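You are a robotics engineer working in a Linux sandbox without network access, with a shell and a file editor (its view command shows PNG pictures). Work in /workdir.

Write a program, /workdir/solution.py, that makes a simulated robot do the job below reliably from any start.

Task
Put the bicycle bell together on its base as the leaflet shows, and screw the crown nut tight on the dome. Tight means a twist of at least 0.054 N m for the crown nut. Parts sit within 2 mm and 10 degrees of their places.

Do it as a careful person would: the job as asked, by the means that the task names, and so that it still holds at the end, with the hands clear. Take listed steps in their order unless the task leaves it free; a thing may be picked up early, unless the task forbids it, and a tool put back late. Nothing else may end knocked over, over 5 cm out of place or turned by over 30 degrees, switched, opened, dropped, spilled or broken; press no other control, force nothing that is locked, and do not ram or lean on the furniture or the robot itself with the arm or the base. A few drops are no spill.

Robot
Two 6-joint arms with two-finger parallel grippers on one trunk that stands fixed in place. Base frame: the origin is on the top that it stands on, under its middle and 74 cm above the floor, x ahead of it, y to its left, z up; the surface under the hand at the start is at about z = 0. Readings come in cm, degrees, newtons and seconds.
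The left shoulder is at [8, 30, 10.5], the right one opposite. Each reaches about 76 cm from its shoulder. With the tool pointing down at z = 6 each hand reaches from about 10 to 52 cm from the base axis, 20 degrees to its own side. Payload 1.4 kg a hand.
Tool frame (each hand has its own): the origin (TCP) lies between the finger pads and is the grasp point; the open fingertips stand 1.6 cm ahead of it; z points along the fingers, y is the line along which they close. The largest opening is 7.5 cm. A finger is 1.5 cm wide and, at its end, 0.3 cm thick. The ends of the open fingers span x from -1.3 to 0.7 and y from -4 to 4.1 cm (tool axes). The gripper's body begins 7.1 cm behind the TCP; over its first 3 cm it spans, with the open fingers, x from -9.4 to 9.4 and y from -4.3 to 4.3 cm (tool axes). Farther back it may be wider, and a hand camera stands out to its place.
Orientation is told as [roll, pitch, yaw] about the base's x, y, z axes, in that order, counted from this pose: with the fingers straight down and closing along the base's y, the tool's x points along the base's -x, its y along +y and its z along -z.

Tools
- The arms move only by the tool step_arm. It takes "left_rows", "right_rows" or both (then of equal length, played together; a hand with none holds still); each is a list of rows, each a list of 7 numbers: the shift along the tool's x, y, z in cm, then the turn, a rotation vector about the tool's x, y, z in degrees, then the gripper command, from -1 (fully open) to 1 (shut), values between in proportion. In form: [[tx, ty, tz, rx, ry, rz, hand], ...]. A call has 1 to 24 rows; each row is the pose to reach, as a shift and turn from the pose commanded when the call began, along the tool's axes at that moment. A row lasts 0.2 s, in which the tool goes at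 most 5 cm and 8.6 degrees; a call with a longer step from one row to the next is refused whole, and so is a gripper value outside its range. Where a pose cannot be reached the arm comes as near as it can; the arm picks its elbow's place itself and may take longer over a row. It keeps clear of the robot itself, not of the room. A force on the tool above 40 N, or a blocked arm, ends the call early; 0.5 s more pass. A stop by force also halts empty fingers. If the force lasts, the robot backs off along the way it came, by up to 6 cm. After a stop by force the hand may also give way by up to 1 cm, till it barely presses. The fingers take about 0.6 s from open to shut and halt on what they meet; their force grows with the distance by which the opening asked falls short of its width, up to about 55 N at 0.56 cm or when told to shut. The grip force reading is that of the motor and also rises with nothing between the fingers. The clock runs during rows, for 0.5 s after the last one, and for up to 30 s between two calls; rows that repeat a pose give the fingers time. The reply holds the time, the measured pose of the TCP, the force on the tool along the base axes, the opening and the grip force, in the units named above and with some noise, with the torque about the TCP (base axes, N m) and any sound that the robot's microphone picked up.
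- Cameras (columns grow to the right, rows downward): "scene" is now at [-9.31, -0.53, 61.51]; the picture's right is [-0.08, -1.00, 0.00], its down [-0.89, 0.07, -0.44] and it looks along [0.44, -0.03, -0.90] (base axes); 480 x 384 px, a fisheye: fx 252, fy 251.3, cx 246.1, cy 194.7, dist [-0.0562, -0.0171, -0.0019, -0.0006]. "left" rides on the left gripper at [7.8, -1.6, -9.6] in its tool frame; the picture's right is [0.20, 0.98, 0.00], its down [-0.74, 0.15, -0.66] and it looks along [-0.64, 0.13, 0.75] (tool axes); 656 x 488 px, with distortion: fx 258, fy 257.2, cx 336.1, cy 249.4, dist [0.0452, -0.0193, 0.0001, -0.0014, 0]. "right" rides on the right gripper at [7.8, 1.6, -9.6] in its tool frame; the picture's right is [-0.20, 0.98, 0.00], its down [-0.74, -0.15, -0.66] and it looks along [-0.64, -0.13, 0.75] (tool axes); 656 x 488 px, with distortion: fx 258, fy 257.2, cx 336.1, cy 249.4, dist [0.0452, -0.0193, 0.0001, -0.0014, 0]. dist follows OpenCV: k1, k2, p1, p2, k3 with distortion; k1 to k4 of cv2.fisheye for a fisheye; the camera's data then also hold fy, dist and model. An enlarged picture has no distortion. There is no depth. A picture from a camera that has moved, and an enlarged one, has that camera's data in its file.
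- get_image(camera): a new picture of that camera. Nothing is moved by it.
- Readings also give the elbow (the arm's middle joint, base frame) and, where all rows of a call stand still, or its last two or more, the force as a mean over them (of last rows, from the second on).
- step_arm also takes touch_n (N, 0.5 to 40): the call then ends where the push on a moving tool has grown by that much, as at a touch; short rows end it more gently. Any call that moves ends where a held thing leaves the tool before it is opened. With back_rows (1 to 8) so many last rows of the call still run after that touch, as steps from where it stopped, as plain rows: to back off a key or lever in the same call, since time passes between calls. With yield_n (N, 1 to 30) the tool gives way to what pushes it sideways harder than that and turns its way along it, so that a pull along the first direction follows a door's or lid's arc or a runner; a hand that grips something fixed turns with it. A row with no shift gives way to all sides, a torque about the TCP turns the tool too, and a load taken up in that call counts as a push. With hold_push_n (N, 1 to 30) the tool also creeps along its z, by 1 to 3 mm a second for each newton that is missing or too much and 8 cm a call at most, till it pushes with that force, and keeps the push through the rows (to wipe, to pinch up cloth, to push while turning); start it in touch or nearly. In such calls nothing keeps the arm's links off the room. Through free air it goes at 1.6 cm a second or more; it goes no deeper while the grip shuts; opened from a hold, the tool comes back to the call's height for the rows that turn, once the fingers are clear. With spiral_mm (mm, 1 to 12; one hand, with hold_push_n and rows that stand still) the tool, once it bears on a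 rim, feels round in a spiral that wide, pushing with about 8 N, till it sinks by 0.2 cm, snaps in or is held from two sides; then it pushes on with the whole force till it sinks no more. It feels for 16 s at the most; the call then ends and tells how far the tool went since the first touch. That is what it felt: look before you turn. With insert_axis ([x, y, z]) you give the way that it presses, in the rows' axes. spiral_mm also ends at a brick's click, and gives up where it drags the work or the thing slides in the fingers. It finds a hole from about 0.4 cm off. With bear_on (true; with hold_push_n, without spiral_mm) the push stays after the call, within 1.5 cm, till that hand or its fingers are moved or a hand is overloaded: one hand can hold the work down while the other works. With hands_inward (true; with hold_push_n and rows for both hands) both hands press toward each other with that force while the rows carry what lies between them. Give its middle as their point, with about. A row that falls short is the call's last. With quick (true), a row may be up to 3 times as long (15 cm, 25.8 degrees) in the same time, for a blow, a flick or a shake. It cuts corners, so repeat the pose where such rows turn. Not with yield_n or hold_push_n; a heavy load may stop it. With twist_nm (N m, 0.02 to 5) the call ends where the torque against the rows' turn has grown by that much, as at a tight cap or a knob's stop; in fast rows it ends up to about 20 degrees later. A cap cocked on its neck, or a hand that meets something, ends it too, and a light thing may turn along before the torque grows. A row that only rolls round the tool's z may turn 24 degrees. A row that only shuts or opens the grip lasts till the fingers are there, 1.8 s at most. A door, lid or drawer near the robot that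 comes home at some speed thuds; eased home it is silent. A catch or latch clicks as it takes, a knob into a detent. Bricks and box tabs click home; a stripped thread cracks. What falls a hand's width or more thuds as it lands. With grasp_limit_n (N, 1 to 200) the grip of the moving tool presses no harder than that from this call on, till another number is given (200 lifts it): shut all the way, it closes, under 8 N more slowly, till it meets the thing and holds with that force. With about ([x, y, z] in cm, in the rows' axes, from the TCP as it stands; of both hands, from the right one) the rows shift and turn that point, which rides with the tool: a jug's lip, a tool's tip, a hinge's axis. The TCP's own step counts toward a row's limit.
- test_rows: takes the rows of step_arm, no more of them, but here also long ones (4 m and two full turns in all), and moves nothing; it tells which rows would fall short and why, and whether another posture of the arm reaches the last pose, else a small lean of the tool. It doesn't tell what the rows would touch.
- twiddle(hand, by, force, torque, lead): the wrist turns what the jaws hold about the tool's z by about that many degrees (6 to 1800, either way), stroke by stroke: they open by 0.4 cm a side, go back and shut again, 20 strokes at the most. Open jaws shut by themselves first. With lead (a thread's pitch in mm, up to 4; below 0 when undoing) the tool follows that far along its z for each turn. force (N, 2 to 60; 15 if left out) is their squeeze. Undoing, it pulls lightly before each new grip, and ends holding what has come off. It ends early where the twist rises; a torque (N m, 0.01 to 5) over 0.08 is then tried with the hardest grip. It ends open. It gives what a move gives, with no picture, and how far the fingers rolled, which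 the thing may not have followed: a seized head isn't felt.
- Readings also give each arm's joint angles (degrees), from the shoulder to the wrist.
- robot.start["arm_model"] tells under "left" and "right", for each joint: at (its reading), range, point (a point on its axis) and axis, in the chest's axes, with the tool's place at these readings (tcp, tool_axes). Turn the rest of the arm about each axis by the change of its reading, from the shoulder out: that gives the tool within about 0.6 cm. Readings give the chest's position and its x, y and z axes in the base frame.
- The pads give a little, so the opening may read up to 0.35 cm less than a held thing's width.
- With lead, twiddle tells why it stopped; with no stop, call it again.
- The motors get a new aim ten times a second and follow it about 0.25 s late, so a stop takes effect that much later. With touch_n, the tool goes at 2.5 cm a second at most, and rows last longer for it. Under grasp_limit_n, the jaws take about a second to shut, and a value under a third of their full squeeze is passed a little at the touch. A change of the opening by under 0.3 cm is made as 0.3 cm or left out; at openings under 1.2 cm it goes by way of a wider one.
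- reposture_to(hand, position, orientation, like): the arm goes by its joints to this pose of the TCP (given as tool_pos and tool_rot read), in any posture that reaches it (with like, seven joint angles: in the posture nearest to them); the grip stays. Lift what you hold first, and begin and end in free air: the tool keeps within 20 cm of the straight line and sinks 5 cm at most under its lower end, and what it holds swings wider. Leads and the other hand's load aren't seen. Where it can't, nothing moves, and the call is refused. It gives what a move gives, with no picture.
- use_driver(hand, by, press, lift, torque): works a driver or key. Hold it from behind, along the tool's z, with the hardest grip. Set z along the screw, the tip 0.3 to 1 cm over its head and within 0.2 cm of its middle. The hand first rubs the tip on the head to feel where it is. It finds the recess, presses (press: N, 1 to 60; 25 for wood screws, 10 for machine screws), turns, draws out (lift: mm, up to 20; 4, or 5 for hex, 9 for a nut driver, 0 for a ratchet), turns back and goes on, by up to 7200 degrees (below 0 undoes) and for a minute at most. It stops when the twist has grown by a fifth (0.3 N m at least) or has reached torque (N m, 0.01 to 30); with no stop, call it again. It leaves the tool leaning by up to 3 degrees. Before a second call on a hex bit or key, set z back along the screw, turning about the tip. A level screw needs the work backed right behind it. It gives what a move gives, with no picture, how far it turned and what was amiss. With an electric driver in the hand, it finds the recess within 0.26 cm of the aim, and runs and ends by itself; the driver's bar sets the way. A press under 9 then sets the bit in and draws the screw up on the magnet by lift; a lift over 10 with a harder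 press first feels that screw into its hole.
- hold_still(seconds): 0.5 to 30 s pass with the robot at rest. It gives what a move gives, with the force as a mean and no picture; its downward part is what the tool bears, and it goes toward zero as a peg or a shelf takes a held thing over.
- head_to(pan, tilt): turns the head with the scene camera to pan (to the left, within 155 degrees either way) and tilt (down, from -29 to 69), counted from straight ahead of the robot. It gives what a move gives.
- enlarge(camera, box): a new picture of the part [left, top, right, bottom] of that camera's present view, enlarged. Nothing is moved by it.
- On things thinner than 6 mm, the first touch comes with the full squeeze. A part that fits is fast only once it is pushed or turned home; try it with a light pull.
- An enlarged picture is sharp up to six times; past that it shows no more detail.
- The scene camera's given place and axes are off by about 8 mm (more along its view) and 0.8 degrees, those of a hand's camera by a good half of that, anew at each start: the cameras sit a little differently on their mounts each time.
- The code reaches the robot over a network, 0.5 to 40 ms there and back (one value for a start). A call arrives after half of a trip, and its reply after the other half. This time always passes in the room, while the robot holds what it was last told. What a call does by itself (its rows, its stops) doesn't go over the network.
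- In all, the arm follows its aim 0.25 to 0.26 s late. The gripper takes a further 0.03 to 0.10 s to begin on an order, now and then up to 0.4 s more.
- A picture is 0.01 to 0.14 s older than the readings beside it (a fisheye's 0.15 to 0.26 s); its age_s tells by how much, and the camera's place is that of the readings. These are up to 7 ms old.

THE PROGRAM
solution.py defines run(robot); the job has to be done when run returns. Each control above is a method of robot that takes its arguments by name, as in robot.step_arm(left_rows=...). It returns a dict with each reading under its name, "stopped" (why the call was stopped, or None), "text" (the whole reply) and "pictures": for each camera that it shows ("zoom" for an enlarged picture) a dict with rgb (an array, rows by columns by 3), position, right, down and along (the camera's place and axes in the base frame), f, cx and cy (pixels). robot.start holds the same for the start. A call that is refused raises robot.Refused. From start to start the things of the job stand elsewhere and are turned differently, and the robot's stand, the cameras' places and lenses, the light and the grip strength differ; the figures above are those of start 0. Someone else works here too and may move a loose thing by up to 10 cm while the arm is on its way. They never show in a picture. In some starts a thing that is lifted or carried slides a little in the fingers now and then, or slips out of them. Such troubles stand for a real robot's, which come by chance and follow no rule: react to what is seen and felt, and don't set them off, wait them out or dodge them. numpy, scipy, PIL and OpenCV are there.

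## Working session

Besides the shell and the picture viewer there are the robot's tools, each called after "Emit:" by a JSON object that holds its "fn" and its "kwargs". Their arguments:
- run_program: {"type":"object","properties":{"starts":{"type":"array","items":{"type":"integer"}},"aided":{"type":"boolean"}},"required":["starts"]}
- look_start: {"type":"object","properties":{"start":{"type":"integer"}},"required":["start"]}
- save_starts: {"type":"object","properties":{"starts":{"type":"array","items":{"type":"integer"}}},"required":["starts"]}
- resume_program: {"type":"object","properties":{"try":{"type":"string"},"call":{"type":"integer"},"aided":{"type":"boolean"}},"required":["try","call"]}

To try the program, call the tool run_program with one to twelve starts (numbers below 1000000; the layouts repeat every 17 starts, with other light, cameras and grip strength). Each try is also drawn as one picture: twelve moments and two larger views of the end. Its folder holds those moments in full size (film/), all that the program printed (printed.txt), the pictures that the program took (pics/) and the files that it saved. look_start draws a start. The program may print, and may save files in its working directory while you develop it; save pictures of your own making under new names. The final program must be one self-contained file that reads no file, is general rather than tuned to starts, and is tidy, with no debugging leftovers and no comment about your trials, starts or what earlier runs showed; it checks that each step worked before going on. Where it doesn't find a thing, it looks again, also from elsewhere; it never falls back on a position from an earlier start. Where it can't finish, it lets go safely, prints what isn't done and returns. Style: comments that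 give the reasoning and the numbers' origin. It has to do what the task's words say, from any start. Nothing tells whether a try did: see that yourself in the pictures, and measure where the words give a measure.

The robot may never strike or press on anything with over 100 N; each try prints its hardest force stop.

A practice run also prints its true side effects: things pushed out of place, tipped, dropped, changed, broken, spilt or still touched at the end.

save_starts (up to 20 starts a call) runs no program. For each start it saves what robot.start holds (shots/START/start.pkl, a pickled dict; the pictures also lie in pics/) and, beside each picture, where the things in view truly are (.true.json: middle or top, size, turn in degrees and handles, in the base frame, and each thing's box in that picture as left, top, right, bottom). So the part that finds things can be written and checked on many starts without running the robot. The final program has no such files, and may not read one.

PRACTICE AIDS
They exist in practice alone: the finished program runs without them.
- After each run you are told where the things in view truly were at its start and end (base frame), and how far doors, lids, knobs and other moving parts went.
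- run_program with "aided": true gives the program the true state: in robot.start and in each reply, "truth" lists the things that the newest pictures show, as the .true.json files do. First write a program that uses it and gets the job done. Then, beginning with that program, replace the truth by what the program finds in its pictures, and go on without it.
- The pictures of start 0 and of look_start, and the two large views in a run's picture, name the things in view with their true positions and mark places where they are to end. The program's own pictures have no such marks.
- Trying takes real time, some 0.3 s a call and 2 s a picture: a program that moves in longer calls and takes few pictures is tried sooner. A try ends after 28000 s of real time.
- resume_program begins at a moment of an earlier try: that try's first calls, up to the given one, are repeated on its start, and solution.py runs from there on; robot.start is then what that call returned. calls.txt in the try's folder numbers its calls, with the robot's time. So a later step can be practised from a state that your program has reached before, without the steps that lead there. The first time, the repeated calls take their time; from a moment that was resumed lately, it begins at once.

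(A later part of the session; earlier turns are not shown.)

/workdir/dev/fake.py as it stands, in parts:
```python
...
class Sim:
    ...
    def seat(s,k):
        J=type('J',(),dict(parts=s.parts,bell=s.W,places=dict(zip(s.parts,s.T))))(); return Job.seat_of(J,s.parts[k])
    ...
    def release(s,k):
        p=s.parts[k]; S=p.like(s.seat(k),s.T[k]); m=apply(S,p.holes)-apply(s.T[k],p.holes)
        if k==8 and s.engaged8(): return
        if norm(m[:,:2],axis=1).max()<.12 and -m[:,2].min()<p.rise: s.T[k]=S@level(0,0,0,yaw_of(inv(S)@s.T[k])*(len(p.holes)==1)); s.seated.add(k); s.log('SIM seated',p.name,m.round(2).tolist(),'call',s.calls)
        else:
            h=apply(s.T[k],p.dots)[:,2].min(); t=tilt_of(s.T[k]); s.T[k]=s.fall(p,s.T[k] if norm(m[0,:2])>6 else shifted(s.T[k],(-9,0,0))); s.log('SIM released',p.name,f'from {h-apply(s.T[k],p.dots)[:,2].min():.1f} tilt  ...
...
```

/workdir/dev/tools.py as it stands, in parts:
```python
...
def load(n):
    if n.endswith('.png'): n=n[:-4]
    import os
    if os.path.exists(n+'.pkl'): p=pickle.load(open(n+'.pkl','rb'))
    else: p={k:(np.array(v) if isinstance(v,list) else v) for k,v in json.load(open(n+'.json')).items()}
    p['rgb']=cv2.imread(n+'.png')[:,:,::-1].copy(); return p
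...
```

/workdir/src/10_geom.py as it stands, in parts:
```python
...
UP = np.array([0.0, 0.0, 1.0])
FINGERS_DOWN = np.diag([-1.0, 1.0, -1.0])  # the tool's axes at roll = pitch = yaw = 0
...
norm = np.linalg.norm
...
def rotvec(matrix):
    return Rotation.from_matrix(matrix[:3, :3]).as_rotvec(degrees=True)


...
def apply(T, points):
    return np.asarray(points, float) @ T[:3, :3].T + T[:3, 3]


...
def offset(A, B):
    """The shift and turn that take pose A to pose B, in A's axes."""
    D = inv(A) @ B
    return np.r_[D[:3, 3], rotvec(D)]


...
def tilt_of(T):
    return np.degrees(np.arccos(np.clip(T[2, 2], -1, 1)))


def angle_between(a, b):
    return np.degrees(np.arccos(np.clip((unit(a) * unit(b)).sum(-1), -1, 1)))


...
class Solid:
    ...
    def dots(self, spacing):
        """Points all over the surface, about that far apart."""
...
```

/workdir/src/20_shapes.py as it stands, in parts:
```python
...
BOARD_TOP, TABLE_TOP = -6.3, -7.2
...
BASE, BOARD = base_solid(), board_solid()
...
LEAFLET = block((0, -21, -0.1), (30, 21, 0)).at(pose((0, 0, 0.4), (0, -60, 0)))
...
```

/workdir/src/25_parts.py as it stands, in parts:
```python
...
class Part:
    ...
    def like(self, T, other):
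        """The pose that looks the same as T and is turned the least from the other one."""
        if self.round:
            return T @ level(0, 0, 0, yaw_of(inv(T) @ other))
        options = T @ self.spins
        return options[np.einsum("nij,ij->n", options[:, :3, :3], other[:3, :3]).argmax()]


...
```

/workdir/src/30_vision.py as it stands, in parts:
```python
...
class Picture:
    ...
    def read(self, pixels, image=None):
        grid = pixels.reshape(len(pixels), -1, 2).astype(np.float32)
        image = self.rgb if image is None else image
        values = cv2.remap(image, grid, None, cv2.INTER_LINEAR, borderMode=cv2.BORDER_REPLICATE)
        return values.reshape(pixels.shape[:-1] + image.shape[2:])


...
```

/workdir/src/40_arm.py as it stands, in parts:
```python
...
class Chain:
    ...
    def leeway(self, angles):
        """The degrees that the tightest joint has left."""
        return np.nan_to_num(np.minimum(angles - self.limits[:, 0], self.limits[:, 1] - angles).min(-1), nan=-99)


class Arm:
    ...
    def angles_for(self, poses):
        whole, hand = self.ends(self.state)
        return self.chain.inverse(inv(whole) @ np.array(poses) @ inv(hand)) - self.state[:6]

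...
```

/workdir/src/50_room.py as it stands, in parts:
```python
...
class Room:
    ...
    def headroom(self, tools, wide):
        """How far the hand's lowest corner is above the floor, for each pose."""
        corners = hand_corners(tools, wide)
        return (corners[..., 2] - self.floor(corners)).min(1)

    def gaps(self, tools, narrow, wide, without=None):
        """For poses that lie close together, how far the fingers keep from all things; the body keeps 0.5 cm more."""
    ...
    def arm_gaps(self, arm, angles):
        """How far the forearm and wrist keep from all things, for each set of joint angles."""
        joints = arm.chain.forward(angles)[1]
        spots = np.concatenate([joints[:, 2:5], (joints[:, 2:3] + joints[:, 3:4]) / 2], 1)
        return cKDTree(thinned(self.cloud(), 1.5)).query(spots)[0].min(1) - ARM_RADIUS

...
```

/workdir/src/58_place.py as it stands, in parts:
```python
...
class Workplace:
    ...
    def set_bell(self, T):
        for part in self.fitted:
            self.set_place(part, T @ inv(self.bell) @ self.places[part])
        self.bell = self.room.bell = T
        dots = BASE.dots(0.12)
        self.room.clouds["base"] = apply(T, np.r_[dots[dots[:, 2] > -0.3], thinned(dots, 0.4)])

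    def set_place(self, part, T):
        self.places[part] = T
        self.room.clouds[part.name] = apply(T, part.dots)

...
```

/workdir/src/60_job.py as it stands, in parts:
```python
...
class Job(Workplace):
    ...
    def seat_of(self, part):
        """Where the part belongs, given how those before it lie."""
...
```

```bash
cd /workdir; sleep 60; tail -n 12 fk_*.txt | cut -c1-400
```

```text
==> fk_0.txt <==

==> fk_10.txt <==
At the lever spring: no hand can take the lever spring as it lies.
At the lever spring: no hand can take the lever spring as it lies.
At the lever spring: no hand can take the lever spring as it lies.
At the lever spring: no hand can take the lever spring as it lies.
At the lever spring: no hand can take the lever spring as it lies.
At the lever spring: no hand can take the lever spring as it lies.
At the lever spring: no hand can take the lever spring as it lies.
At the lever spring: no hand can take the lever spring as it lies.
At the lever spring: no hand can take the lever spring as it lies.
Not done, as the lever spring can't be put in. Not in place: lever spring, double gear, keeper link, rotor arm, first striker ring, second striker ring, bell dome, crown nut.
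10 seated [0] calls 326 time 95 touch []

==> fk_11.txt <==
SIM released second striker ring from 7.7 tilt 0 -> 0
At the first striker ring: the first striker ring doesn't sit in its place.
SIM released second striker ring from 7.7 tilt 0 -> 0
At the first striker ring: the first striker ring doesn't sit in its place.
SIM released second striker ring from 7.7 tilt 0 -> 0
At the first striker ring: the first striker ring doesn't sit in its place.
SIM released second striker ring from 7.8 tilt 0 -> 0
At the first striker ring: the first striker ring doesn't sit in its place.
SIM released second striker ring from 7.7 tilt 0 -> 0
At the first striker ring: the first striker ring doesn't sit in its place.
Not done, as the first striker ring can't be put in. Not in place: first striker ring, second striker ring, bell dome, crown nut.
11 seated [0, 1, 2, 3, 4] calls 804 time 212 touch []

==> fk_13.txt <==
SIM released second striker ring from 7.8 tilt 0 -> 0
At the first striker ring: the first striker ring doesn't sit in its place.
SIM released second striker ring from 7.8 tilt 0 -> 0
At the first striker ring: the first striker ring doesn't sit in its place.
At the first striker ring: the left hand has no free way.
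SIM released second striker ring from 7.7 tilt 0 -> 0
At the first striker ring: the first striker ring doesn't sit in its place.
SIM released second striker ring from 7.8 tilt 0 -> 0
At the first striker ring: the first striker ring doesn't sit in its place.
At the first striker ring: the left hand has no free way.
Not done, as the first striker ring can't be put in. Not in place: first striker ring, second striker ring, bell dome, crown nut.
13 seated [0, 1, 2, 3, 4] calls 739 time 184 touch []

==> fk_14.txt <==
SIM released second striker ring from 7.8 tilt 0 -> 0
At the first striker ring: the first striker ring doesn't sit in its place.
SIM released second striker ring from 7.8 tilt 0 -> 0
At the first striker ring: the first striker ring doesn't sit in its place.
SIM released second striker ring from 7.8 tilt 0 -> 0
At the first striker ring: the first striker ring doesn't sit in its place.
SIM released second striker ring from 7.8 tilt 0 -> 0
At the first striker ring: the first striker ring doesn't sit in its place.
SIM released second striker ring from 7.8 tilt 0 -> 0
At the first striker ring: the first striker ring doesn't sit in its place.
Not done, as the first striker ring can't be put in. Not in place: first striker ring, second striker ring, bell dome, crown nut.
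14 seated [0, 1, 2, 3, 4] calls 873 time 264 touch []

==> fk_16.txt <==
At the rotor arm: no hand can take the rotor arm as it lies.
At the rotor arm: no hand can take the rotor arm as it lies.
At the rotor arm: no hand can take the rotor arm as it lies.
At the rotor arm: no hand can take the rotor arm as it lies.
At the rotor arm: no hand can take the rotor arm as it lies.
At the rotor arm: no hand can take the rotor arm as it lies.
At the rotor arm: no hand can take the rotor arm as it lies.
At the rotor arm: no hand can take the rotor arm as it lies.
At the rotor arm: no hand can take the rotor arm as it lies.
Not done, as the rotor arm can't be put in. Not in place: rotor arm, first striker ring, second striker ring, bell dome, crown nut.
16 seated [0, 1, 2, 3] calls 353 time 92 touch [(('left', 'mast', 2), -0.81), (('right', 'mast', 4), -2.01)]

==> fk_4.txt <==
At the first striker ring: the first striker ring doesn't sit in its place.
SIM released second striker ring from 7.7 tilt 0 -> 0
At the first striker ring: the first striker ring doesn't sit in its place.
SIM released second striker ring from 7.8 tilt 0 -> 0
At the first striker ring: the first striker ring doesn't sit in its place.
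At the first striker ring: the left hand has no free way.
SIM released second striker ring from 7.7 tilt 0 -> 0
At the first striker ring: the first striker ring doesn't sit in its place.
SIM released second striker ring from 7.8 tilt 0 -> 0
At the first striker ring: the first striker ring doesn't sit in its place.
Not done, as the first striker ring can't be put in. Not in place: first striker ring, second striker ring, bell dome, crown nut.
4 seated [0, 1, 2, 3, 4] calls 750 time 194 touch []

==> fk_8.txt <==
At the lever spring: no hand finds a place to look from.
SIM released lever spring from 0.2 tilt 0 -> 11
At the lever spring: no hand finds a place to look from.
SIM released lever spring from 0.1 tilt 0 -> 11
At the lever spring: no hand finds a place to look from.
SIM released lever spring from 0.2 tilt 11 -> 11
At the lever spring: no hand finds a place to look from.
SIM released lever spring from 0.2 tilt 0 -> 11
At the lever spring: no hand finds a place to look from.
SIM released lever spring from 0.2 tilt 0 -> 11
Not done, as the lever spring can't be put in. Not in place: lever spring, double gear, keeper link, rotor arm, first striker ring, second striker ring, bell dome, crown nut.
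8 seated [0] calls 379 time 84 touch []
```

```bash
cd /workdir; python3 - <<'E'
def sub(f,a,b):
    s=open(f).read(); assert s.count(a)>=1,(f,a); open(f,'w').write(s.replace(a,b))
sub('/workdir/dev/fake.py','''        p=s.parts[k]; S=p.like(s.seat(k),s.T[k]);''','''        p=s.parts[k]; S=p.like(min([s.seat(j) for j in ((5,6) if k in(5,6) else (k,))],key=lambda X:norm(X[:3,3]-s.T[k][:3,3])),s.T[k]);''')
E
cat > dev/g3.py <<'E'
__name__='x'; exec(open('/workdir/dev/fake.py').read())
def setup(st,fitted=0):
    S=Sim(st); J=Job(S); J.set_bell(S.W); J.room.board=S.W; pegs=BOARD.dots(.25); J.room.clouds['pegs']=apply(S.W,pegs[pegs[:,2]>BOARD_TOP+.1]); J.leaflet=S.L; J.room.clouds['leaflet']=apply(S.L,LEAFLET.dots(1.))
    for k,(p,T) in enumerate(zip(J.parts,S.T)):
        J.set_place(p,T if k>=fitted else J.seat_of(p))
        if k<fitted: J.fitted.append(p)
    return S,J
def rpy_of(T): return Rotation.from_matrix(T[:3,:3]@FINGERS_DOWN).as_euler('xyz',degrees=True).round(0)
def why(J,part,T):
    room=J.room
    for arm in J.arms:
        tools=((T@part.spins)[None]@part.grips[:,None]).reshape(-1,4,4); w=np.repeat(part.widths,len(part.spins)); k=np.nonzero(angle_between(tools[:,:3,2],-UP)<43)[0]; n0=len(k)
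        k=k[room.headroom(tools[k],w[k]+.7)>.03]; n1=len(k)
        if not n1: print(arm.side,n0,n1); continue
        a=arm.angles_for(tools[k]); l=arm.chain.leeway(a); k,a=k[l>2],a[l>2]; n2=len(k)
        if not n2: print(arm.side,n0,n1,n2); continue
        g=room.gaps(tools[k],w[k],w[k]+.7,part.name); ag=room.arm_gaps(arm,a); print(arm.side,n0,n1,n2,'gap',g.max(),'arm',ag.max(),'both',np.minimum(g,ag).max(),rpy_of(tools[k[np.minimum(g,ag).argmax()]]))
if __name__=='x' and len(sys.argv)>1 and sys.argv[1]=='why':
  for st,k in((10,1),(11,1),(16,4)):
    S,J=setup(st,k); p=J.parts[k]; T=J.places[p]; print(st,p.name,T[:3,3],tilt_of(T),rotvec(T),offset(S.W,T)[:3],'dome',J.places[J.parts[7]][:3,3]); why(J,p,T)
E
python3 dev/g3.py why; grep -v " base \|still" fk/10/log.txt | sed -n '/FINAL/,$p' | head -8; grep -v " base \|still" fk/16/log.txt | grep "rotor" | head -4;  python3 - <<'E'
import json
for st in (10,11,16):
  for c in('scene','left','right'):
    for x in json.load(open(f'/workdir/shots/{st}/pics/000_{c}.true.json'))['things']:
        if x['name']==('lever spring' if st<16 else 'rotor arm'): print(st,x)
E
```

```text
10 lever spring [ 38.681 -17.621   0.514] 27.00000000000001 [ 32.43   15.817 144.469] [ 10.681 -10.621  -6.686] dome [ 31.8 -29.8   0. ]
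left 1596 783 44 gap -1.3080072402954102 arm 9.880217581334623 both -1.3080072402954102 [-19. -18. -23.]
right 1596 783 302 gap -0.7332490921020511 arm 8.464409949934913 both -0.7332490921020511 [ -7. -14. -24.]
11 lever spring [ 36.714 -14.972   0.286] 25.000000000000036 [  5.975  28.108 102.142] [  3.714 -17.972  -6.914] dome [38.5 -8.5  0.9]
left 1512 402 11 gap -0.6004676818847656 arm 10.741493868387355 both -0.6004676818847656 [-19. -24. -68.]
right 1512 402 357 gap 3.4279748113691486 arm 9.876850108323504 both 3.4279748113691486 [-15.  31. -92.]
16 rotor arm [ 6.8 -4.6  0. ] 0.0 [  0.   0. -90.] [-16.2  -7.6  -7.2] dome [ 28. -20.   0.]
left 136 132 38 gap -0.5861721038818359 arm 7.030606630555367 both -0.5861721038818359 [ 0. 30. -0.]
right 136 132 94 gap -0.00512924194335973 arm 6.168733408798122 both -0.00512924194335973 [  0. -40.  90.]
FINAL thumb lever [-0.   -0.    0.    0.02 -0.02  0.05] 0.8317886097856366
#50 t0 c36 scan lever spring 0.26 sup 0.48 n 103 [ 10.22 -10.2   -6.31   4.49   2.06 140.01]
#52 t0 c37 inspect lever spring 0.97 t27 sup 0.82 n 363 [ -0.18   0.09  -0.15  32.11  15.25 144.21]
TROUBLE lever spring no hand can take the lever spring as it lies
#54 t0 c40 inspect lever spring 0.70 t26 sup 0.74 n 300 [ -0.06  -0.     0.42  31.66  14.29 144.14]
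TROUBLE lever spring no hand can take the lever spring as it lies
#56 t0 c43 inspect lever spring 0.49 t21 sup 0.58 n 346 [ -0.05   0.04   0.65  24.39  15.27 147.3 ]
TROUBLE lever spring no hand can take the lever spring as it lies
#8 t0 c14 scan rotor arm 0.91 sup 0.76 n 206 [-16.17  -7.56  -7.15  -3.97  -6.86  90.03]
#131 t0 c62 inspect rotor arm 1.20 t0 sup 0.89 n 370 [ 0.08 -0.01  0.   -0.01  0.01 90.14]
TROUBLE rotor arm no hand can take the rotor arm as it lies
#134 t0 c65 inspect rotor arm 1.18 t0 sup 0.89 n 370 [ 0.    0.    0.   -0.    0.   90.17]
10 {'name': 'lever spring', 'centre': [38.8, -17.6, 0.9], 'size': [3.2, 0.7, 0.6], 'yaw': 148.0, 'tilt': 25, 'foot_top_z': [0.0, 1.8]}
10 {'name': 'lever spring', 'centre': [38.8, -17.6, 0.9], 'size': [3.2, 0.7, 0.6], 'yaw': 148.0, 'tilt': 25, 'foot_top_z': [0.0, 1.8]}
10 {'name': 'lever spring', 'centre': [38.8, -17.6, 0.9], 'size': [3.2, 0.7, 0.6], 'yaw': 148.0, 'tilt': 25, 'foot_top_z': [0.0, 1.8], 'box': [478, 64, 517, 108]}
11 {'name': 'lever spring', 'centre': [36.8, -14.9, 0.8], 'size': [3.2, 0.7, 0.6], 'yaw': 104.0, 'tilt': 18, 'foot_top_z': [0.0, 1.6]}
11 {'name': 'lever spring', 'centre': [36.8, -14.9, 0.8], 'size': [3.2, 0.7, 0.6], 'yaw': 104.0, 'tilt': 18, 'foot_top_z': [0.0, 1.6]}
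11 {'name': 'lever spring', 'centre': [36.8, -14.9, 0.8], 'size': [3.2, 0.7, 0.6], 'yaw': 104.0, 'tilt': 18, 'foot_top_z': [0.0, 1.6], 'box': [512, 46, 572, 75]}
16 {'name': 'rotor arm', 'centre': [6.8, -4.6, 1.0], 'size': [4.3, 1.1, 1.9], 'yaw': -90.0, 'tilt': 0, 'foot_top_z': [0.0, 1.9], 'box': [232, 213, 249, 220]}
16 {'name': 'rotor arm', 'centre': [6.8, -4.6, 1.0], 'size': [4.3, 1.1, 1.9], 'yaw': -90.0, 'tilt': 0, 'foot_top_z': [0.0, 1.9]}
16 {'name': 'rotor arm', 'centre': [6.8, -4.6, 1.0], 'size': [4.3, 1.1, 1.9], 'yaw': -90.0, 'tilt': 0, 'foot_top_z': [0.0, 1.9]}
```

```bash
cd /workdir && ls && wc -l src/*.py && cat dev/build.sh && ls fk* | head -50
```

```text
__pycache__
dev
fk
fk_0.txt
fk_10.txt
fk_11.txt
fk_13.txt
fk_14.txt
fk_16.txt
fk_4.txt
fk_8.txt
mont.py
pics
runs
shots
solution.py
src
start0
   224 src/10_geom.py
   121 src/20_shapes.py
    89 src/25_parts.py
   271 src/30_vision.py
    99 src/35_find.py
   219 src/40_arm.py
   134 src/50_room.py
   159 src/55_plan.py
   427 src/58_place.py
   393 src/60_job.py
  2136 total
#!/bin/bash
# dev/build.sh extra... : solution.py = src + extras
cd /workdir; cat src/*.py > solution.py; for f in "$@"; do echo >> solution.py; cat dev/$f.py >> solution.py; done; python3 -m py_compile solution.py && wc -l solution.py
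fk_0.txt
fk_10.txt
fk_11.txt
fk_13.txt
fk_14.txt
fk_16.txt
fk_4.txt
fk_8.txt

fk:
0
10
11
12
13
14
16
4
8
```

```bash
cd /workdir && cat src/10_geom.py src/20_shapes.py src/25_parts.py
```

```text
from functools import partial
from itertools import product

import cv2
import numpy as np
from scipy.ndimage import maximum_filter
from scipy.spatial import ConvexHull, cKDTree
from scipy.spatial.transform import Rotation

# ----------------------------------------------------------------------------------------------
# Poses. Lengths are in cm and angles in degrees; a pose is a 4 x 4 matrix.
# ----------------------------------------------------------------------------------------------

UP = np.array([0.0, 0.0, 1.0])
FINGERS_DOWN = np.diag([-1.0, 1.0, -1.0])  # the tool's axes at roll = pitch = yaw = 0
inv = np.linalg.inv
norm = np.linalg.norm


def unit(v):
    return v / np.maximum(norm(v, axis=-1, keepdims=True), 1e-12)


def rotmat(vector):
    return cv2.Rodrigues(np.radians(np.array(vector, float)))[0]


def rotvec(matrix):
    return Rotation.from_matrix(matrix[:3, :3]).as_rotvec(degrees=True)


def pose(place=(0, 0, 0), turn=(0, 0, 0)):
    """A pose from a place and either a rotation vector or a rotation matrix."""
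    T = np.eye(4)
    T[:3, :3] = turn if np.ndim(turn) == 2 else rotmat(turn)
    T[:3, 3] = place
    return T


def level(x, y, z, yaw=0.0):
    return pose((x, y, z), (0, 0, yaw))


def apply(T, points):
    return np.asarray(points, float) @ T[:3, :3].T + T[:3, 3]


def shifted(T, shift):
    return pose(shift) @ T


def turned(T, pivot, turn):
    """The pose turned about a point; both the point and the turn are in its own axes."""
    return T @ pose(pivot, turn) @ pose(-np.asarray(pivot))


def swung(T, pivot, turn):
    """The same, with the point and the turn in the room's axes."""
    return pose(pivot, turn) @ pose(-np.asarray(pivot)) @ T


def offset(A, B):
    """The shift and turn that take pose A to pose B, in A's axes."""
    D = inv(A) @ B
    return np.r_[D[:3, 3], rotvec(D)]


def yaw_of(T):
    return np.degrees(np.arctan2(T[..., 1, 0] - T[..., 0, 1], T[..., 0, 0] + T[..., 1, 1]))


def bearing(vector):
    return np.degrees(np.arctan2(vector[1], vector[0]))


def tilt_of(T):
    return np.degrees(np.arccos(np.clip(T[2, 2], -1, 1)))


def angle_between(a, b):
    return np.degrees(np.arccos(np.clip((unit(a) * unit(b)).sum(-1), -1, 1)))


def turn_between(a, b):
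    """The shortest turn, as a rotation vector, that takes direction a to direction b."""
    axis = np.cross(a, b)
    return angle_between(a, b) * unit(axis if norm(axis) > 1e-6 else np.cross(a, (0.0, 1.0, 0.0)))


def wrap(angle, period=360.0):
    return (angle + period / 2) % period - period / 2


def hand_pose(place, yaw=0.0, pitch=0.0, roll=0.0):
    """A pose of the tool; at pitch below 0 the fingers point away from the camera's side."""
    return pose(place, Rotation.from_euler("xyz", (roll, pitch, yaw), degrees=True).as_matrix() @ FINGERS_DOWN)


def thinned(points, spacing):
    """One point from each cube of that size: the highest."""
    points = points[np.argsort(-points[:, 2])]
    cubes = np.floor(points / spacing).astype(np.int64) @ np.array([1, 1 << 20, 1 << 40])
    return points[np.unique(cubes, return_index=True)[1]]


# ----------------------------------------------------------------------------------------------
# Solids: meshes that know which of their edges show in a picture.
# ----------------------------------------------------------------------------------------------

class Solid:
    """Triangles, which hide what lies behind them, and edges with the normals of their two faces."""

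    FIELDS = ("triangles", "ends", "normals", "sharp")

    def __init__(self, triangles, ends, normals, sharp):
        self.triangles, self.ends, self.normals, self.sharp = triangles, ends, normals, sharp

    def __add__(self, other):
        return Solid(*(np.concatenate([getattr(self, k), getattr(other, k)]) for k in self.FIELDS))

    def at(self, T):
        return Solid(apply(T, self.triangles), apply(T, self.ends), self.normals @ T[:3, :3].T, self.sharp)

    def middle(self):
        return (self.triangles.min((0, 1)) + self.triangles.max((0, 1))) / 2

    def size(self):
        return np.ptp(self.triangles, axis=(0, 1)).max()

    def dots(self, spacing):
        """Points all over the surface, about that far apart."""
        sides = norm(self.triangles - np.roll(self.triangles, 1, 1), axis=2).max(1)
        splits, dots = np.ceil(sides / spacing + 1e-6).astype(int), []
        for n in np.unique(splits):
            shares = np.array([(i, j, n - i - j) for i in range(n + 1) for j in range(n + 1 - i)]) / n
            dots.append((shares @ self.triangles[splits == n]).reshape(-1, 3))
        return thinned(np.concatenate(dots), spacing)

    def mute(self):
        """The same solid as a mere screen, whose own edges aren't looked for."""
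        return Solid(self.triangles, self.ends[:0], self.normals[:0], self.sharp[:0])


def loft(rings, hollow=False, crease=33.0):
    """A skin over rings of points (anticlockwise, from the bottom up); capped unless it closes on itself.

    Faces that meet at more than `crease` degrees make a sharp edge; other edges show only as outline.
    """
    rings = np.array(rings, float)
    if hollow:
        rings = np.concatenate([rings, rings[:1]])
    else:
        middles = np.broadcast_to(rings.mean(1, keepdims=True), rings.shape)
        rings = np.concatenate([middles[:1], rings, middles[-1:]])
    beside = np.roll(rings, -1, 1)
    a, b, c, d = rings[:-1], beside[:-1], beside[1:], rings[1:]
    faces = unit(np.cross(c - a, d - b))
    triangles = np.concatenate([np.stack(t, 2).reshape(-1, 3, 3) for t in ((a, b, c), (a, c, d))])
    ends = np.concatenate([np.stack(e, 2).reshape(-1, 2, 3) for e in ((a, b), (a, d))])
    normals = np.concatenate([np.stack([faces, np.roll(faces, 1, k)], 2).reshape(-1, 2, 3) for k in (0, 1)])
    bend = (normals[:, 0] * normals[:, 1]).sum(1)
    keep = (norm(ends[:, 0] - ends[:, 1], axis=1) > 1e-6) & (bend < 1 - 1e-9)
    return Solid(triangles, ends[keep], normals[keep], bend[keep] < np.cos(np.radians(crease)))


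def circle(radius, centre=(0, 0), n=24, span=None):
    t = np.radians(np.linspace(*span, n) if span else np.arange(n) * 360.0 / n)
    return np.c_[np.cos(t), np.sin(t)] * radius + centre


def at_height(outline, z):
    return np.c_[outline, np.full(len(outline), z)]


def prism(outline, bottom, top):
    return loft([at_height(outline, bottom), at_height(outline, top)])


def lathe(profile, centre=(0, 0), n=24, **how):
    """A turned solid; the profile lists (radius, height)."""
    return loft([at_height(circle(r, centre, n), z) for r, z in profile], **how)


def pin(centre, radius, bottom, top, chamfer):
    return lathe([(radius, bottom), (radius, top - chamfer), (radius - chamfer, top)], centre, 20)


def capsule(start, end, radius):
    """The outline of a bar with round ends whose centres lie on the x axis."""
    return np.r_[circle(radius, (end, 0), 11, (-90, 90)), circle(radius, (start, 0), 11, (90, 270))]


def block(low, high):
    return prism(np.array([low[:2], (high[0], low[1]), high[:2], (low[0], high[1])]), low[2], high[2])


def tube(start, end, radius):
    return lathe([(radius, 0), (radius, norm(end - start))], n=8).at(pose(start, turn_between(UP, end - start)))


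def rounded_box(low, high, radius):
    rings = []
    for slope in (-90, -60, -30, -0.01, 0.01, 30, 60, 90):
        r = max(radius * np.cos(np.radians(slope)), 1e-3)
        z = (high[2] - radius if slope > 0 else low[2] + radius) + radius * np.sin(np.radians(slope))
        x0, y0, x1, y1 = low[0] + radius, low[1] + radius, high[0] - radius, high[1] - radius
        corners = enumerate([(x1, y1), (x0, y1), (x0, y0), (x1, y0)])
        rings.append(at_height(np.concatenate([circle(r, c, 4, (90 * k, 90 * k + 90)) for k, c in corners]), z))
    return loft(rings, crease=60.0)


def marking(outline, z, side=1.0):
    """A closed line on a level face, such as a hole's rim; side -1 puts it on an underside."""
    points = at_height(outline, z)
    normals = np.broadcast_to(UP * side, (len(points), 2, 3))
    ends = np.stack([points, np.roll(points, -1, 0)], 1)
    return Solid(np.zeros((0, 3, 3)), ends, normals, np.ones(len(points), bool))


def cog(count, root, tip, foot, crest, phase=0.0, pitch=None):
    """The outline of `count` teeth, `foot` wide at the root radius and `crest` wide at the tip radius."""
    tooth = np.array([(root, -foot / 2), (tip, -crest / 2), (tip, crest / 2), (root, foot / 2)])
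    angles = phase + (pitch or 360.0 / count) * np.arange(count)
    return np.concatenate([tooth @ rotmat((0, 0, a))[:2, :2].T for a in angles])


# ----------------------------------------------------------------------------------------------
# The bell. Sizes were measured from close-ups of the parts. The base's frame has its origin where
# the post meets the cup's floor, x away from the lever's gap and z up; a part's frame has its origin
# on its underside.
# ----------------------------------------------------------------------------------------------

LEVER_PIN, GEAR_PIN, SPRING_PIN = np.array([(-1.3, 0.0), (0.3, -1.38), (1.3, 1.4)])
LEVER_HOOK = np.array([0.1, 1.0])  # the lever's own pin for the spring, from its hub
SPRING_EYE, LINK_EYE, RING_PIN, ROTOR_DECK = 1.266, 1.0565, 1.6, 1.3  # holes and pins from their part's middle
PIN_TOP, HOOK_TOP, SHOULDER, POST_TOP = 0.94, 0.75, 2.35, 3.2
DOME_SEAT, NUT_SEAT, THREAD_TOP = 0.5, 2.62, 3.11  # heights of undersides; the last is the nut's where it meets the thread
BOARD_TOP, TABLE_TOP = -6.3, -7.2
BOARD_HALF, PLINTH = np.array([10.0, 16.5]), np.array([3.8, 4.8, -3.6])  # the plinth's half sizes and its top
PEGS = [(-6.2, -8.5, 0.4, 0.8), (-6.2, -13.5, 0.4, 0.8), (-2.05, 8.5, 0.25, 0.8), (0.05, 8.5, 0.25, 0.8),
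        (-1.0, 13.5, 0.35, 0.6), (6.5, 13.5, 0.35, 0.8), (4.7, 13.5, 0.3, 0.8), (4.3, 8.0, 0.25, 1.1),
        (6.9, 8.0, 0.25, 1.1), (-6.2, 11.0, 0.45, 1.1)]  # x, y, radius, height

# Sections of a finger: z in the tool's axes, x of its slanting back, and how far its inner and outer
# faces lie outside half the opening. Its front is straight, at x = FRONT.
FINGER = np.array([(-7.1, -8.1, 0.4, 3.2), (-3.0, -4.65, 0.2, 1.53), (-1.1, -2.97, 0.074, 0.761),
                   (1.45, -0.76, 0.0, 0.318), (1.6, -0.44, 0.0, 0.263)])
FRONT, TIP = 0.57, 1.6


def base_solid():
    arc = (-148.0, 158.0)  # the rim leaves a gap for the lever
    section = ((2.575, -0.2), (2.575, 0.35), (2.7, 0.35), (2.7, -0.2))
    solid = loft(np.stack([at_height(circle(r, n=42, span=arc), z) for r, z in section], 1))
    solid += prism(np.r_[circle(2.575, n=42, span=arc), circle(2.7, n=8, span=(arc[1], arc[0] + 360))], -0.2, 0)
    solid += lathe([(0.25, 0), (0.25, SHOULDER)], n=20) + pin((0, 0), 0.195, SHOULDER, POST_TOP, 0.07)
    solid += pin(LEVER_PIN, 0.18, 0, PIN_TOP, 0.07) + pin(GEAR_PIN, 0.18, 0, PIN_TOP, 0.07)
    solid += lathe([(0.3, 0), (0.3, 0.255)], SPRING_PIN, 20) + pin(SPRING_PIN, 0.125, 0.255, HOOK_TOP, 0.055)
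    solid += rounded_box((*-PLINTH[:2], -6.17), PLINTH, 0.2)
    for y in (-3.6, 3.6):
        solid += rounded_box((-1.4, y - 0.6, -4.0), (1.4, y + 0.6, -0.6), 0.2)
    bar = lathe([(0.99, -5.6), (1.11, -5.48), (1.11, 5.48), (0.99, 5.6)], n=32)
    return solid + bar.at(pose((0, 0, -2.0), (90, 0, 0)))


def lever_solid():
    t = 0.256
    solid = block((-2.3, -0.404, 0), (-0.1, 0.404, t)) + marking(circle(0.195), 0, -1)
    solid += rounded_box((-3.1, -0.7, 0), (-2.19, 0.7, 1.0), 0.2) + lathe([(0.556, 0), (0.556, t + 0.001)])
    solid += lathe([(0.195, t), (0.397, t), (0.397, 0.563), (0.195, 0.563)], hollow=True)
    solid += prism(capsule(0, norm(LEVER_HOOK), 0.303), 0, t).at(level(0, 0, 0, bearing(LEVER_HOOK)))
    solid += pin(LEVER_HOOK, 0.125, t, HOOK_TOP, 0.055)
    return solid + prism(np.r_[[(0, 0)], cog(5, 1.58, 1.7, 0.15, 0.06, -57.3, 7.6)[1:-1]], 0, t)


def spring_solid():
    solid = lathe([(0.288, -0.811), (0.288, 0.811)], n=16).at(pose((0, 0, 0.287), (0, 90, 0)))
    for x in (-SPRING_EYE, SPRING_EYE):
        solid += lathe([(0.186, 0), (0.344, 0), (0.344, 0.087), (0.186, 0.087)], (x, 0), hollow=True)
    return solid


def gear_solid():
    wheel = prism(cog(26, 0.858, 0.98, 0.132, 0.061), 0.28, 0.6) + marking(circle(0.198), 0.6)
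    return wheel + lathe([(0.5, 0), (0.5, 0.28)]).mute() + marking(circle(0.198), 0, -1)


def link_solid():
    solid = prism(capsule(-LINK_EYE, LINK_EYE, 0.384), 0, 0.325)
    for x in (-LINK_EYE, LINK_EYE):
        solid += marking(circle(0.198, (x, 0)), 0.325) + marking(circle(0.198, (x, 0)), 0, -1)
    return solid


def rotor_solid():
    solid = prism(capsule(-RING_PIN, RING_PIN, 0.554), 0.995, ROTOR_DECK) + marking(circle(0.267), ROTOR_DECK)
    for x in (-RING_PIN, RING_PIN):
        solid += pin((x, 0), 0.165, ROTOR_DECK, 1.896, 0.074)
    return solid + lathe([(0.5, 0), (0.5, 0.995)]).mute() + marking(circle(0.267), 0, -1)


def ring_solid():
    profile = [(0.296, 0), (0.608, 0), (0.65, 0.042), (0.65, 0.315), (0.608, 0.357), (0.296, 0.357),
               (0.243, 0.304), (0.243, 0.053)]
    return lathe(profile, n=32, hollow=True)


def dome_solid():
    slope = np.radians(np.linspace(0, 86, 12))
    cap = zip(2.9 * np.cos(slope) ** 0.604, 0.88 + 1.257 * np.sin(slope) ** 1.03)
    return lathe([(2.9, 0), *cap], n=40) + marking(circle(0.221), 2.139)


def nut_solid():
    return lathe([(0.67, 0), (0.71, 0.04), (0.71, 0.937), (0.647, 1.0)], n=32) + marking(circle(0.2), 0, -1)


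def board_solid():
    """The board in the base's frame, with the pegs on which the kit's parts are laid out."""
    solid = block((*-BOARD_HALF, TABLE_TOP), (*BOARD_HALF, BOARD_TOP))
    for x, y, radius, top in PEGS:
        solid += lathe([(radius, BOARD_TOP), (radius, BOARD_TOP + top)], (x, y), 10).mute()
    return solid


def fingers(width, reach=-3.0):
    """Both fingers in the tool's axes. Only edges that come nearer the tips than `reach` are known closely."""
    solids = []
    for side in (1, -1):
        rings = [(np.array([(FRONT, width / 2 + inner, z), (FRONT, width / 2 + outer, z), (back, width / 2 + outer, z),
                            (back, width / 2 + inner, z)]) * (1, side, 1))[::side] for z, back, inner, outer in FINGER]
        finger = loft(rings, crease=100.0)
        known = finger.ends[:, :, 2].max(1) > reach
        solids.append(Solid(finger.triangles, finger.ends[known], finger.normals[known], finger.sharp[known]))
    return solids[0] + solids[1]


BASE, BOARD = base_solid(), board_solid()
# The leaflet is an A3 sheet that leans back by 30 degrees; its frame has its origin below its lower edge.
LEAFLET = block((0, -21, -0.1), (30, 21, 0)).at(pose((0, 0, 0.4), (0, -60, 0)))
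# The mast of the head stands on the origin; its foot is a disc of 5 cm radius.
MAST = lathe([(5.5, 0), (5.5, 1.5), (3.0, 1.5), (3.0, 30)]).mute()
# The gripper's body with its camera, in the tool's axes: the given size, and 1.2 cm more to the sides.
BODY_LOW, BODY_HIGH = np.array([-9.4, -5.5, -15.0]), np.array([10.0, 5.5, -7.1])
ARM_RADIUS = 5.0

# Colours, as bounds on log(red / green), log(blue / green) and the log of the brightness over that of
# the surroundings. The board's wood has these values; the table's are about (0.2, -0.2).
WOOD = (0.235, -0.36)
RED, BLUE = [(0.55, -9, -9), (9, 9, 9)], [(-9, 0.08, -9), (-0.06, 9, 9)]
BRASS, CREAM = [(-0.1, -9, -9), (0.55, -0.48, 9)], [(-0.08, -0.27, 0.15), (0.2, 0.08, 9)]
BLACK, GREY = [(-0.15, -0.3, -9), (0.24, 0.2, -0.2)], [(-0.2, -0.13, -9), (0.14, 0.3, 0.05)]
CHROME = [(-9, -0.15, -0.2), (0.11, 9, 9)]
TAKE_PLAY, RELEASE_PLAY = 0.7, 0.4  # how much wider than a part the fingers are before and after holding it


class Part:
    """A part, the ways it can lie, and the ways to hold it and to put it in.

    spins: how many turns about its z leave it looking the same; two_faced: so does turning it over.
    holds: (point between the pads, yaw of the hand, width, rolls of the hand) in the part's frame.
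    depths: how far the fingertips may pass that point, the best one first.
    holes: where its holes lie. rise: how far above its seat it meets the pins' tops.
    drop: how far above its seat it is let go, so that the fingertips stay off what lies below.
    """

    def __init__(self, name, solid, colour, spins, holds, depths, holes, rise, drop, two_faced=False):
        self.name, self.solid, self.colour, self.rise, self.drop = name, solid, colour, rise, drop
        self.middle, self.size, self.round, self.two_faced = solid.middle(), solid.size(), spins > 2, two_faced
        self.holes = at_height(np.array(holes, float), 0.0)
        self.spins = np.array([level(0, 0, 0, 360.0 * k / spins) for k in range(spins)])
        self.dots = solid.dots(0.1 if self.size < 5 else 0.25)
        self.girth = 0.85 * np.sqrt(np.ptp(self.dots, axis=0)[:2].prod())
        grips, hull = [], thinned(self.dots, 0.2)
        for rank, (point, yaw, width, rolls) in enumerate(holds):
            for roll, depth, pitch in product(rolls, depths, range(-180, 180, 5)):
                # The flat end of a finger has its middle 0.06 from the TCP.
                grip = hand_pose(point, yaw, pitch, roll) @ pose((-0.06, 0, depth - TIP))
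                if hand_gap(apply(inv(grip), hull), width + 0.4, width + TAKE_PLAY).min() > 0:
                    grips.append((grip, width, 0.1 * rank + 0.02 * abs(roll) + 2.0 * (depths[0] - depth)))
        self.grips, self.widths, self.flaws = map(np.array, zip(*grips))
        # It can rest on those faces of its hull that its centre lies over.
        planes = ConvexHull(np.unique(solid.triangles.reshape(-1, 3), axis=0) - self.dots.mean(0)).equations
        planes = planes[np.argsort(-planes[:, 3])]
        stable = np.array([(planes[:, :3] @ (-p[3] * p[:3]) + planes[:, 3]).max() < 1e-4 for p in planes])
        self.rests = self.unlike([UP, *-planes[stable, :3]])

    def unlike(self, ups):
        """Of directions in the part's frame, those that differ by over 25 degrees from all before them."""
        kept = []
        for up in ups:
            alike = self.spins[:, :3, :3] @ up
            if (up[2] > -0.1 or not self.two_faced) and all(angle_between(alike, other).min() > 25 for other in kept):
                kept.append(unit(up))
        return kept

    def lying(self, up, yaws=None):
        """Its poses with that direction of its own up, its middle over the origin and its lowest point at z = 0."""
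        T = pose(turn=turn_between(up, UP)) @ pose(-self.middle)
        if yaws is None:
            period = 360.0 / len(self.spins) if abs(up[2]) > 0.99 else 360.0
            yaws = np.arange(0, period, min(10.0, period / 3))
        return np.array([level(0, 0, -apply(T, self.dots)[:, 2].min(), yaw) @ T for yaw in yaws])

    def like(self, T, other):
        """The pose that looks the same as T and is turned the least from the other one."""
        if self.round:
            return T @ level(0, 0, 0, yaw_of(inv(T) @ other))
        options = T @ self.spins
        return options[np.einsum("nij,ij->n", options[:, :3, :3], other[:3, :3]).argmax()]


def kit():
    """The parts in the leaflet's order."""
    centre, square, rolls = [(0, 0)], [0], (0, 6, -6, 11, -11)
    pad = [((-2.645, 0, z), yaw + half, width, square) for z, yaw, width in ((0.5, 0, 1.4), (0.7, 90, 0.91))
           for half in (0, 180)]
    coil = [((x, 0, 0.3), 0, 0.58, rolls) for x in (0, 0.3, -0.3, 0.6, -0.6)]
    return [
        Part("thumb lever", lever_solid(), RED, 1, pad, (0.38, 0.2), centre, PIN_TOP, 0.08),
        Part("lever spring", spring_solid(), BLACK, 2, coil + [((0, 0, 0.1), 90, 3.22, square)], (0.18, 0.12),
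             [(-SPRING_EYE, 0), (SPRING_EYE, 0)], HOOK_TOP - 0.255, 0.08),
        Part("double gear", gear_solid(), CREAM, 26, [((0, 0, 0.45), 0, 1.8, square)], (0.2, 0.12), centre, PIN_TOP, 0.12),
        Part("keeper link", link_solid(), BLUE, 2,
             [((0, 0, 0.16), 90, 2.88, square)] + [((x, 0, 0.16), 0, 0.77, square) for x in (0.9, -0.9)], (0.2, 0.12),
             [(-LINK_EYE, 0), (LINK_EYE, 0)], PIN_TOP - 0.6, 0.12, two_faced=True),
        Part("rotor arm", rotor_solid(), GREY, 2, [((0, 0, 1.15), 0, 1.11, square), ((0, 0, 1.15), 90, 4.31, square)],
             (0.3, 0.15), centre, POST_TOP, 0.2),
        *[Part(name, ring_solid(), BRASS, 24, [((0, 0, 0.18), 0, 1.3, square)], (0.22, 0.12), centre, 0.6, 0.15,
               two_faced=True) for name in ("first striker ring", "second striker ring")],
        Part("bell dome", dome_solid(), CHROME, 24, [((0, 0, 0.55), 0, 5.8, square)], (0.38, 0.25), centre, 0.9, 0.1),
        Part("crown nut", nut_solid(), BRASS, 24, [((0, 0, 0.55), 0, 1.42, square)], (0.38, 0.25), centre,
             POST_TOP - NUT_SEAT, THREAD_TOP - NUT_SEAT),
    ]
```

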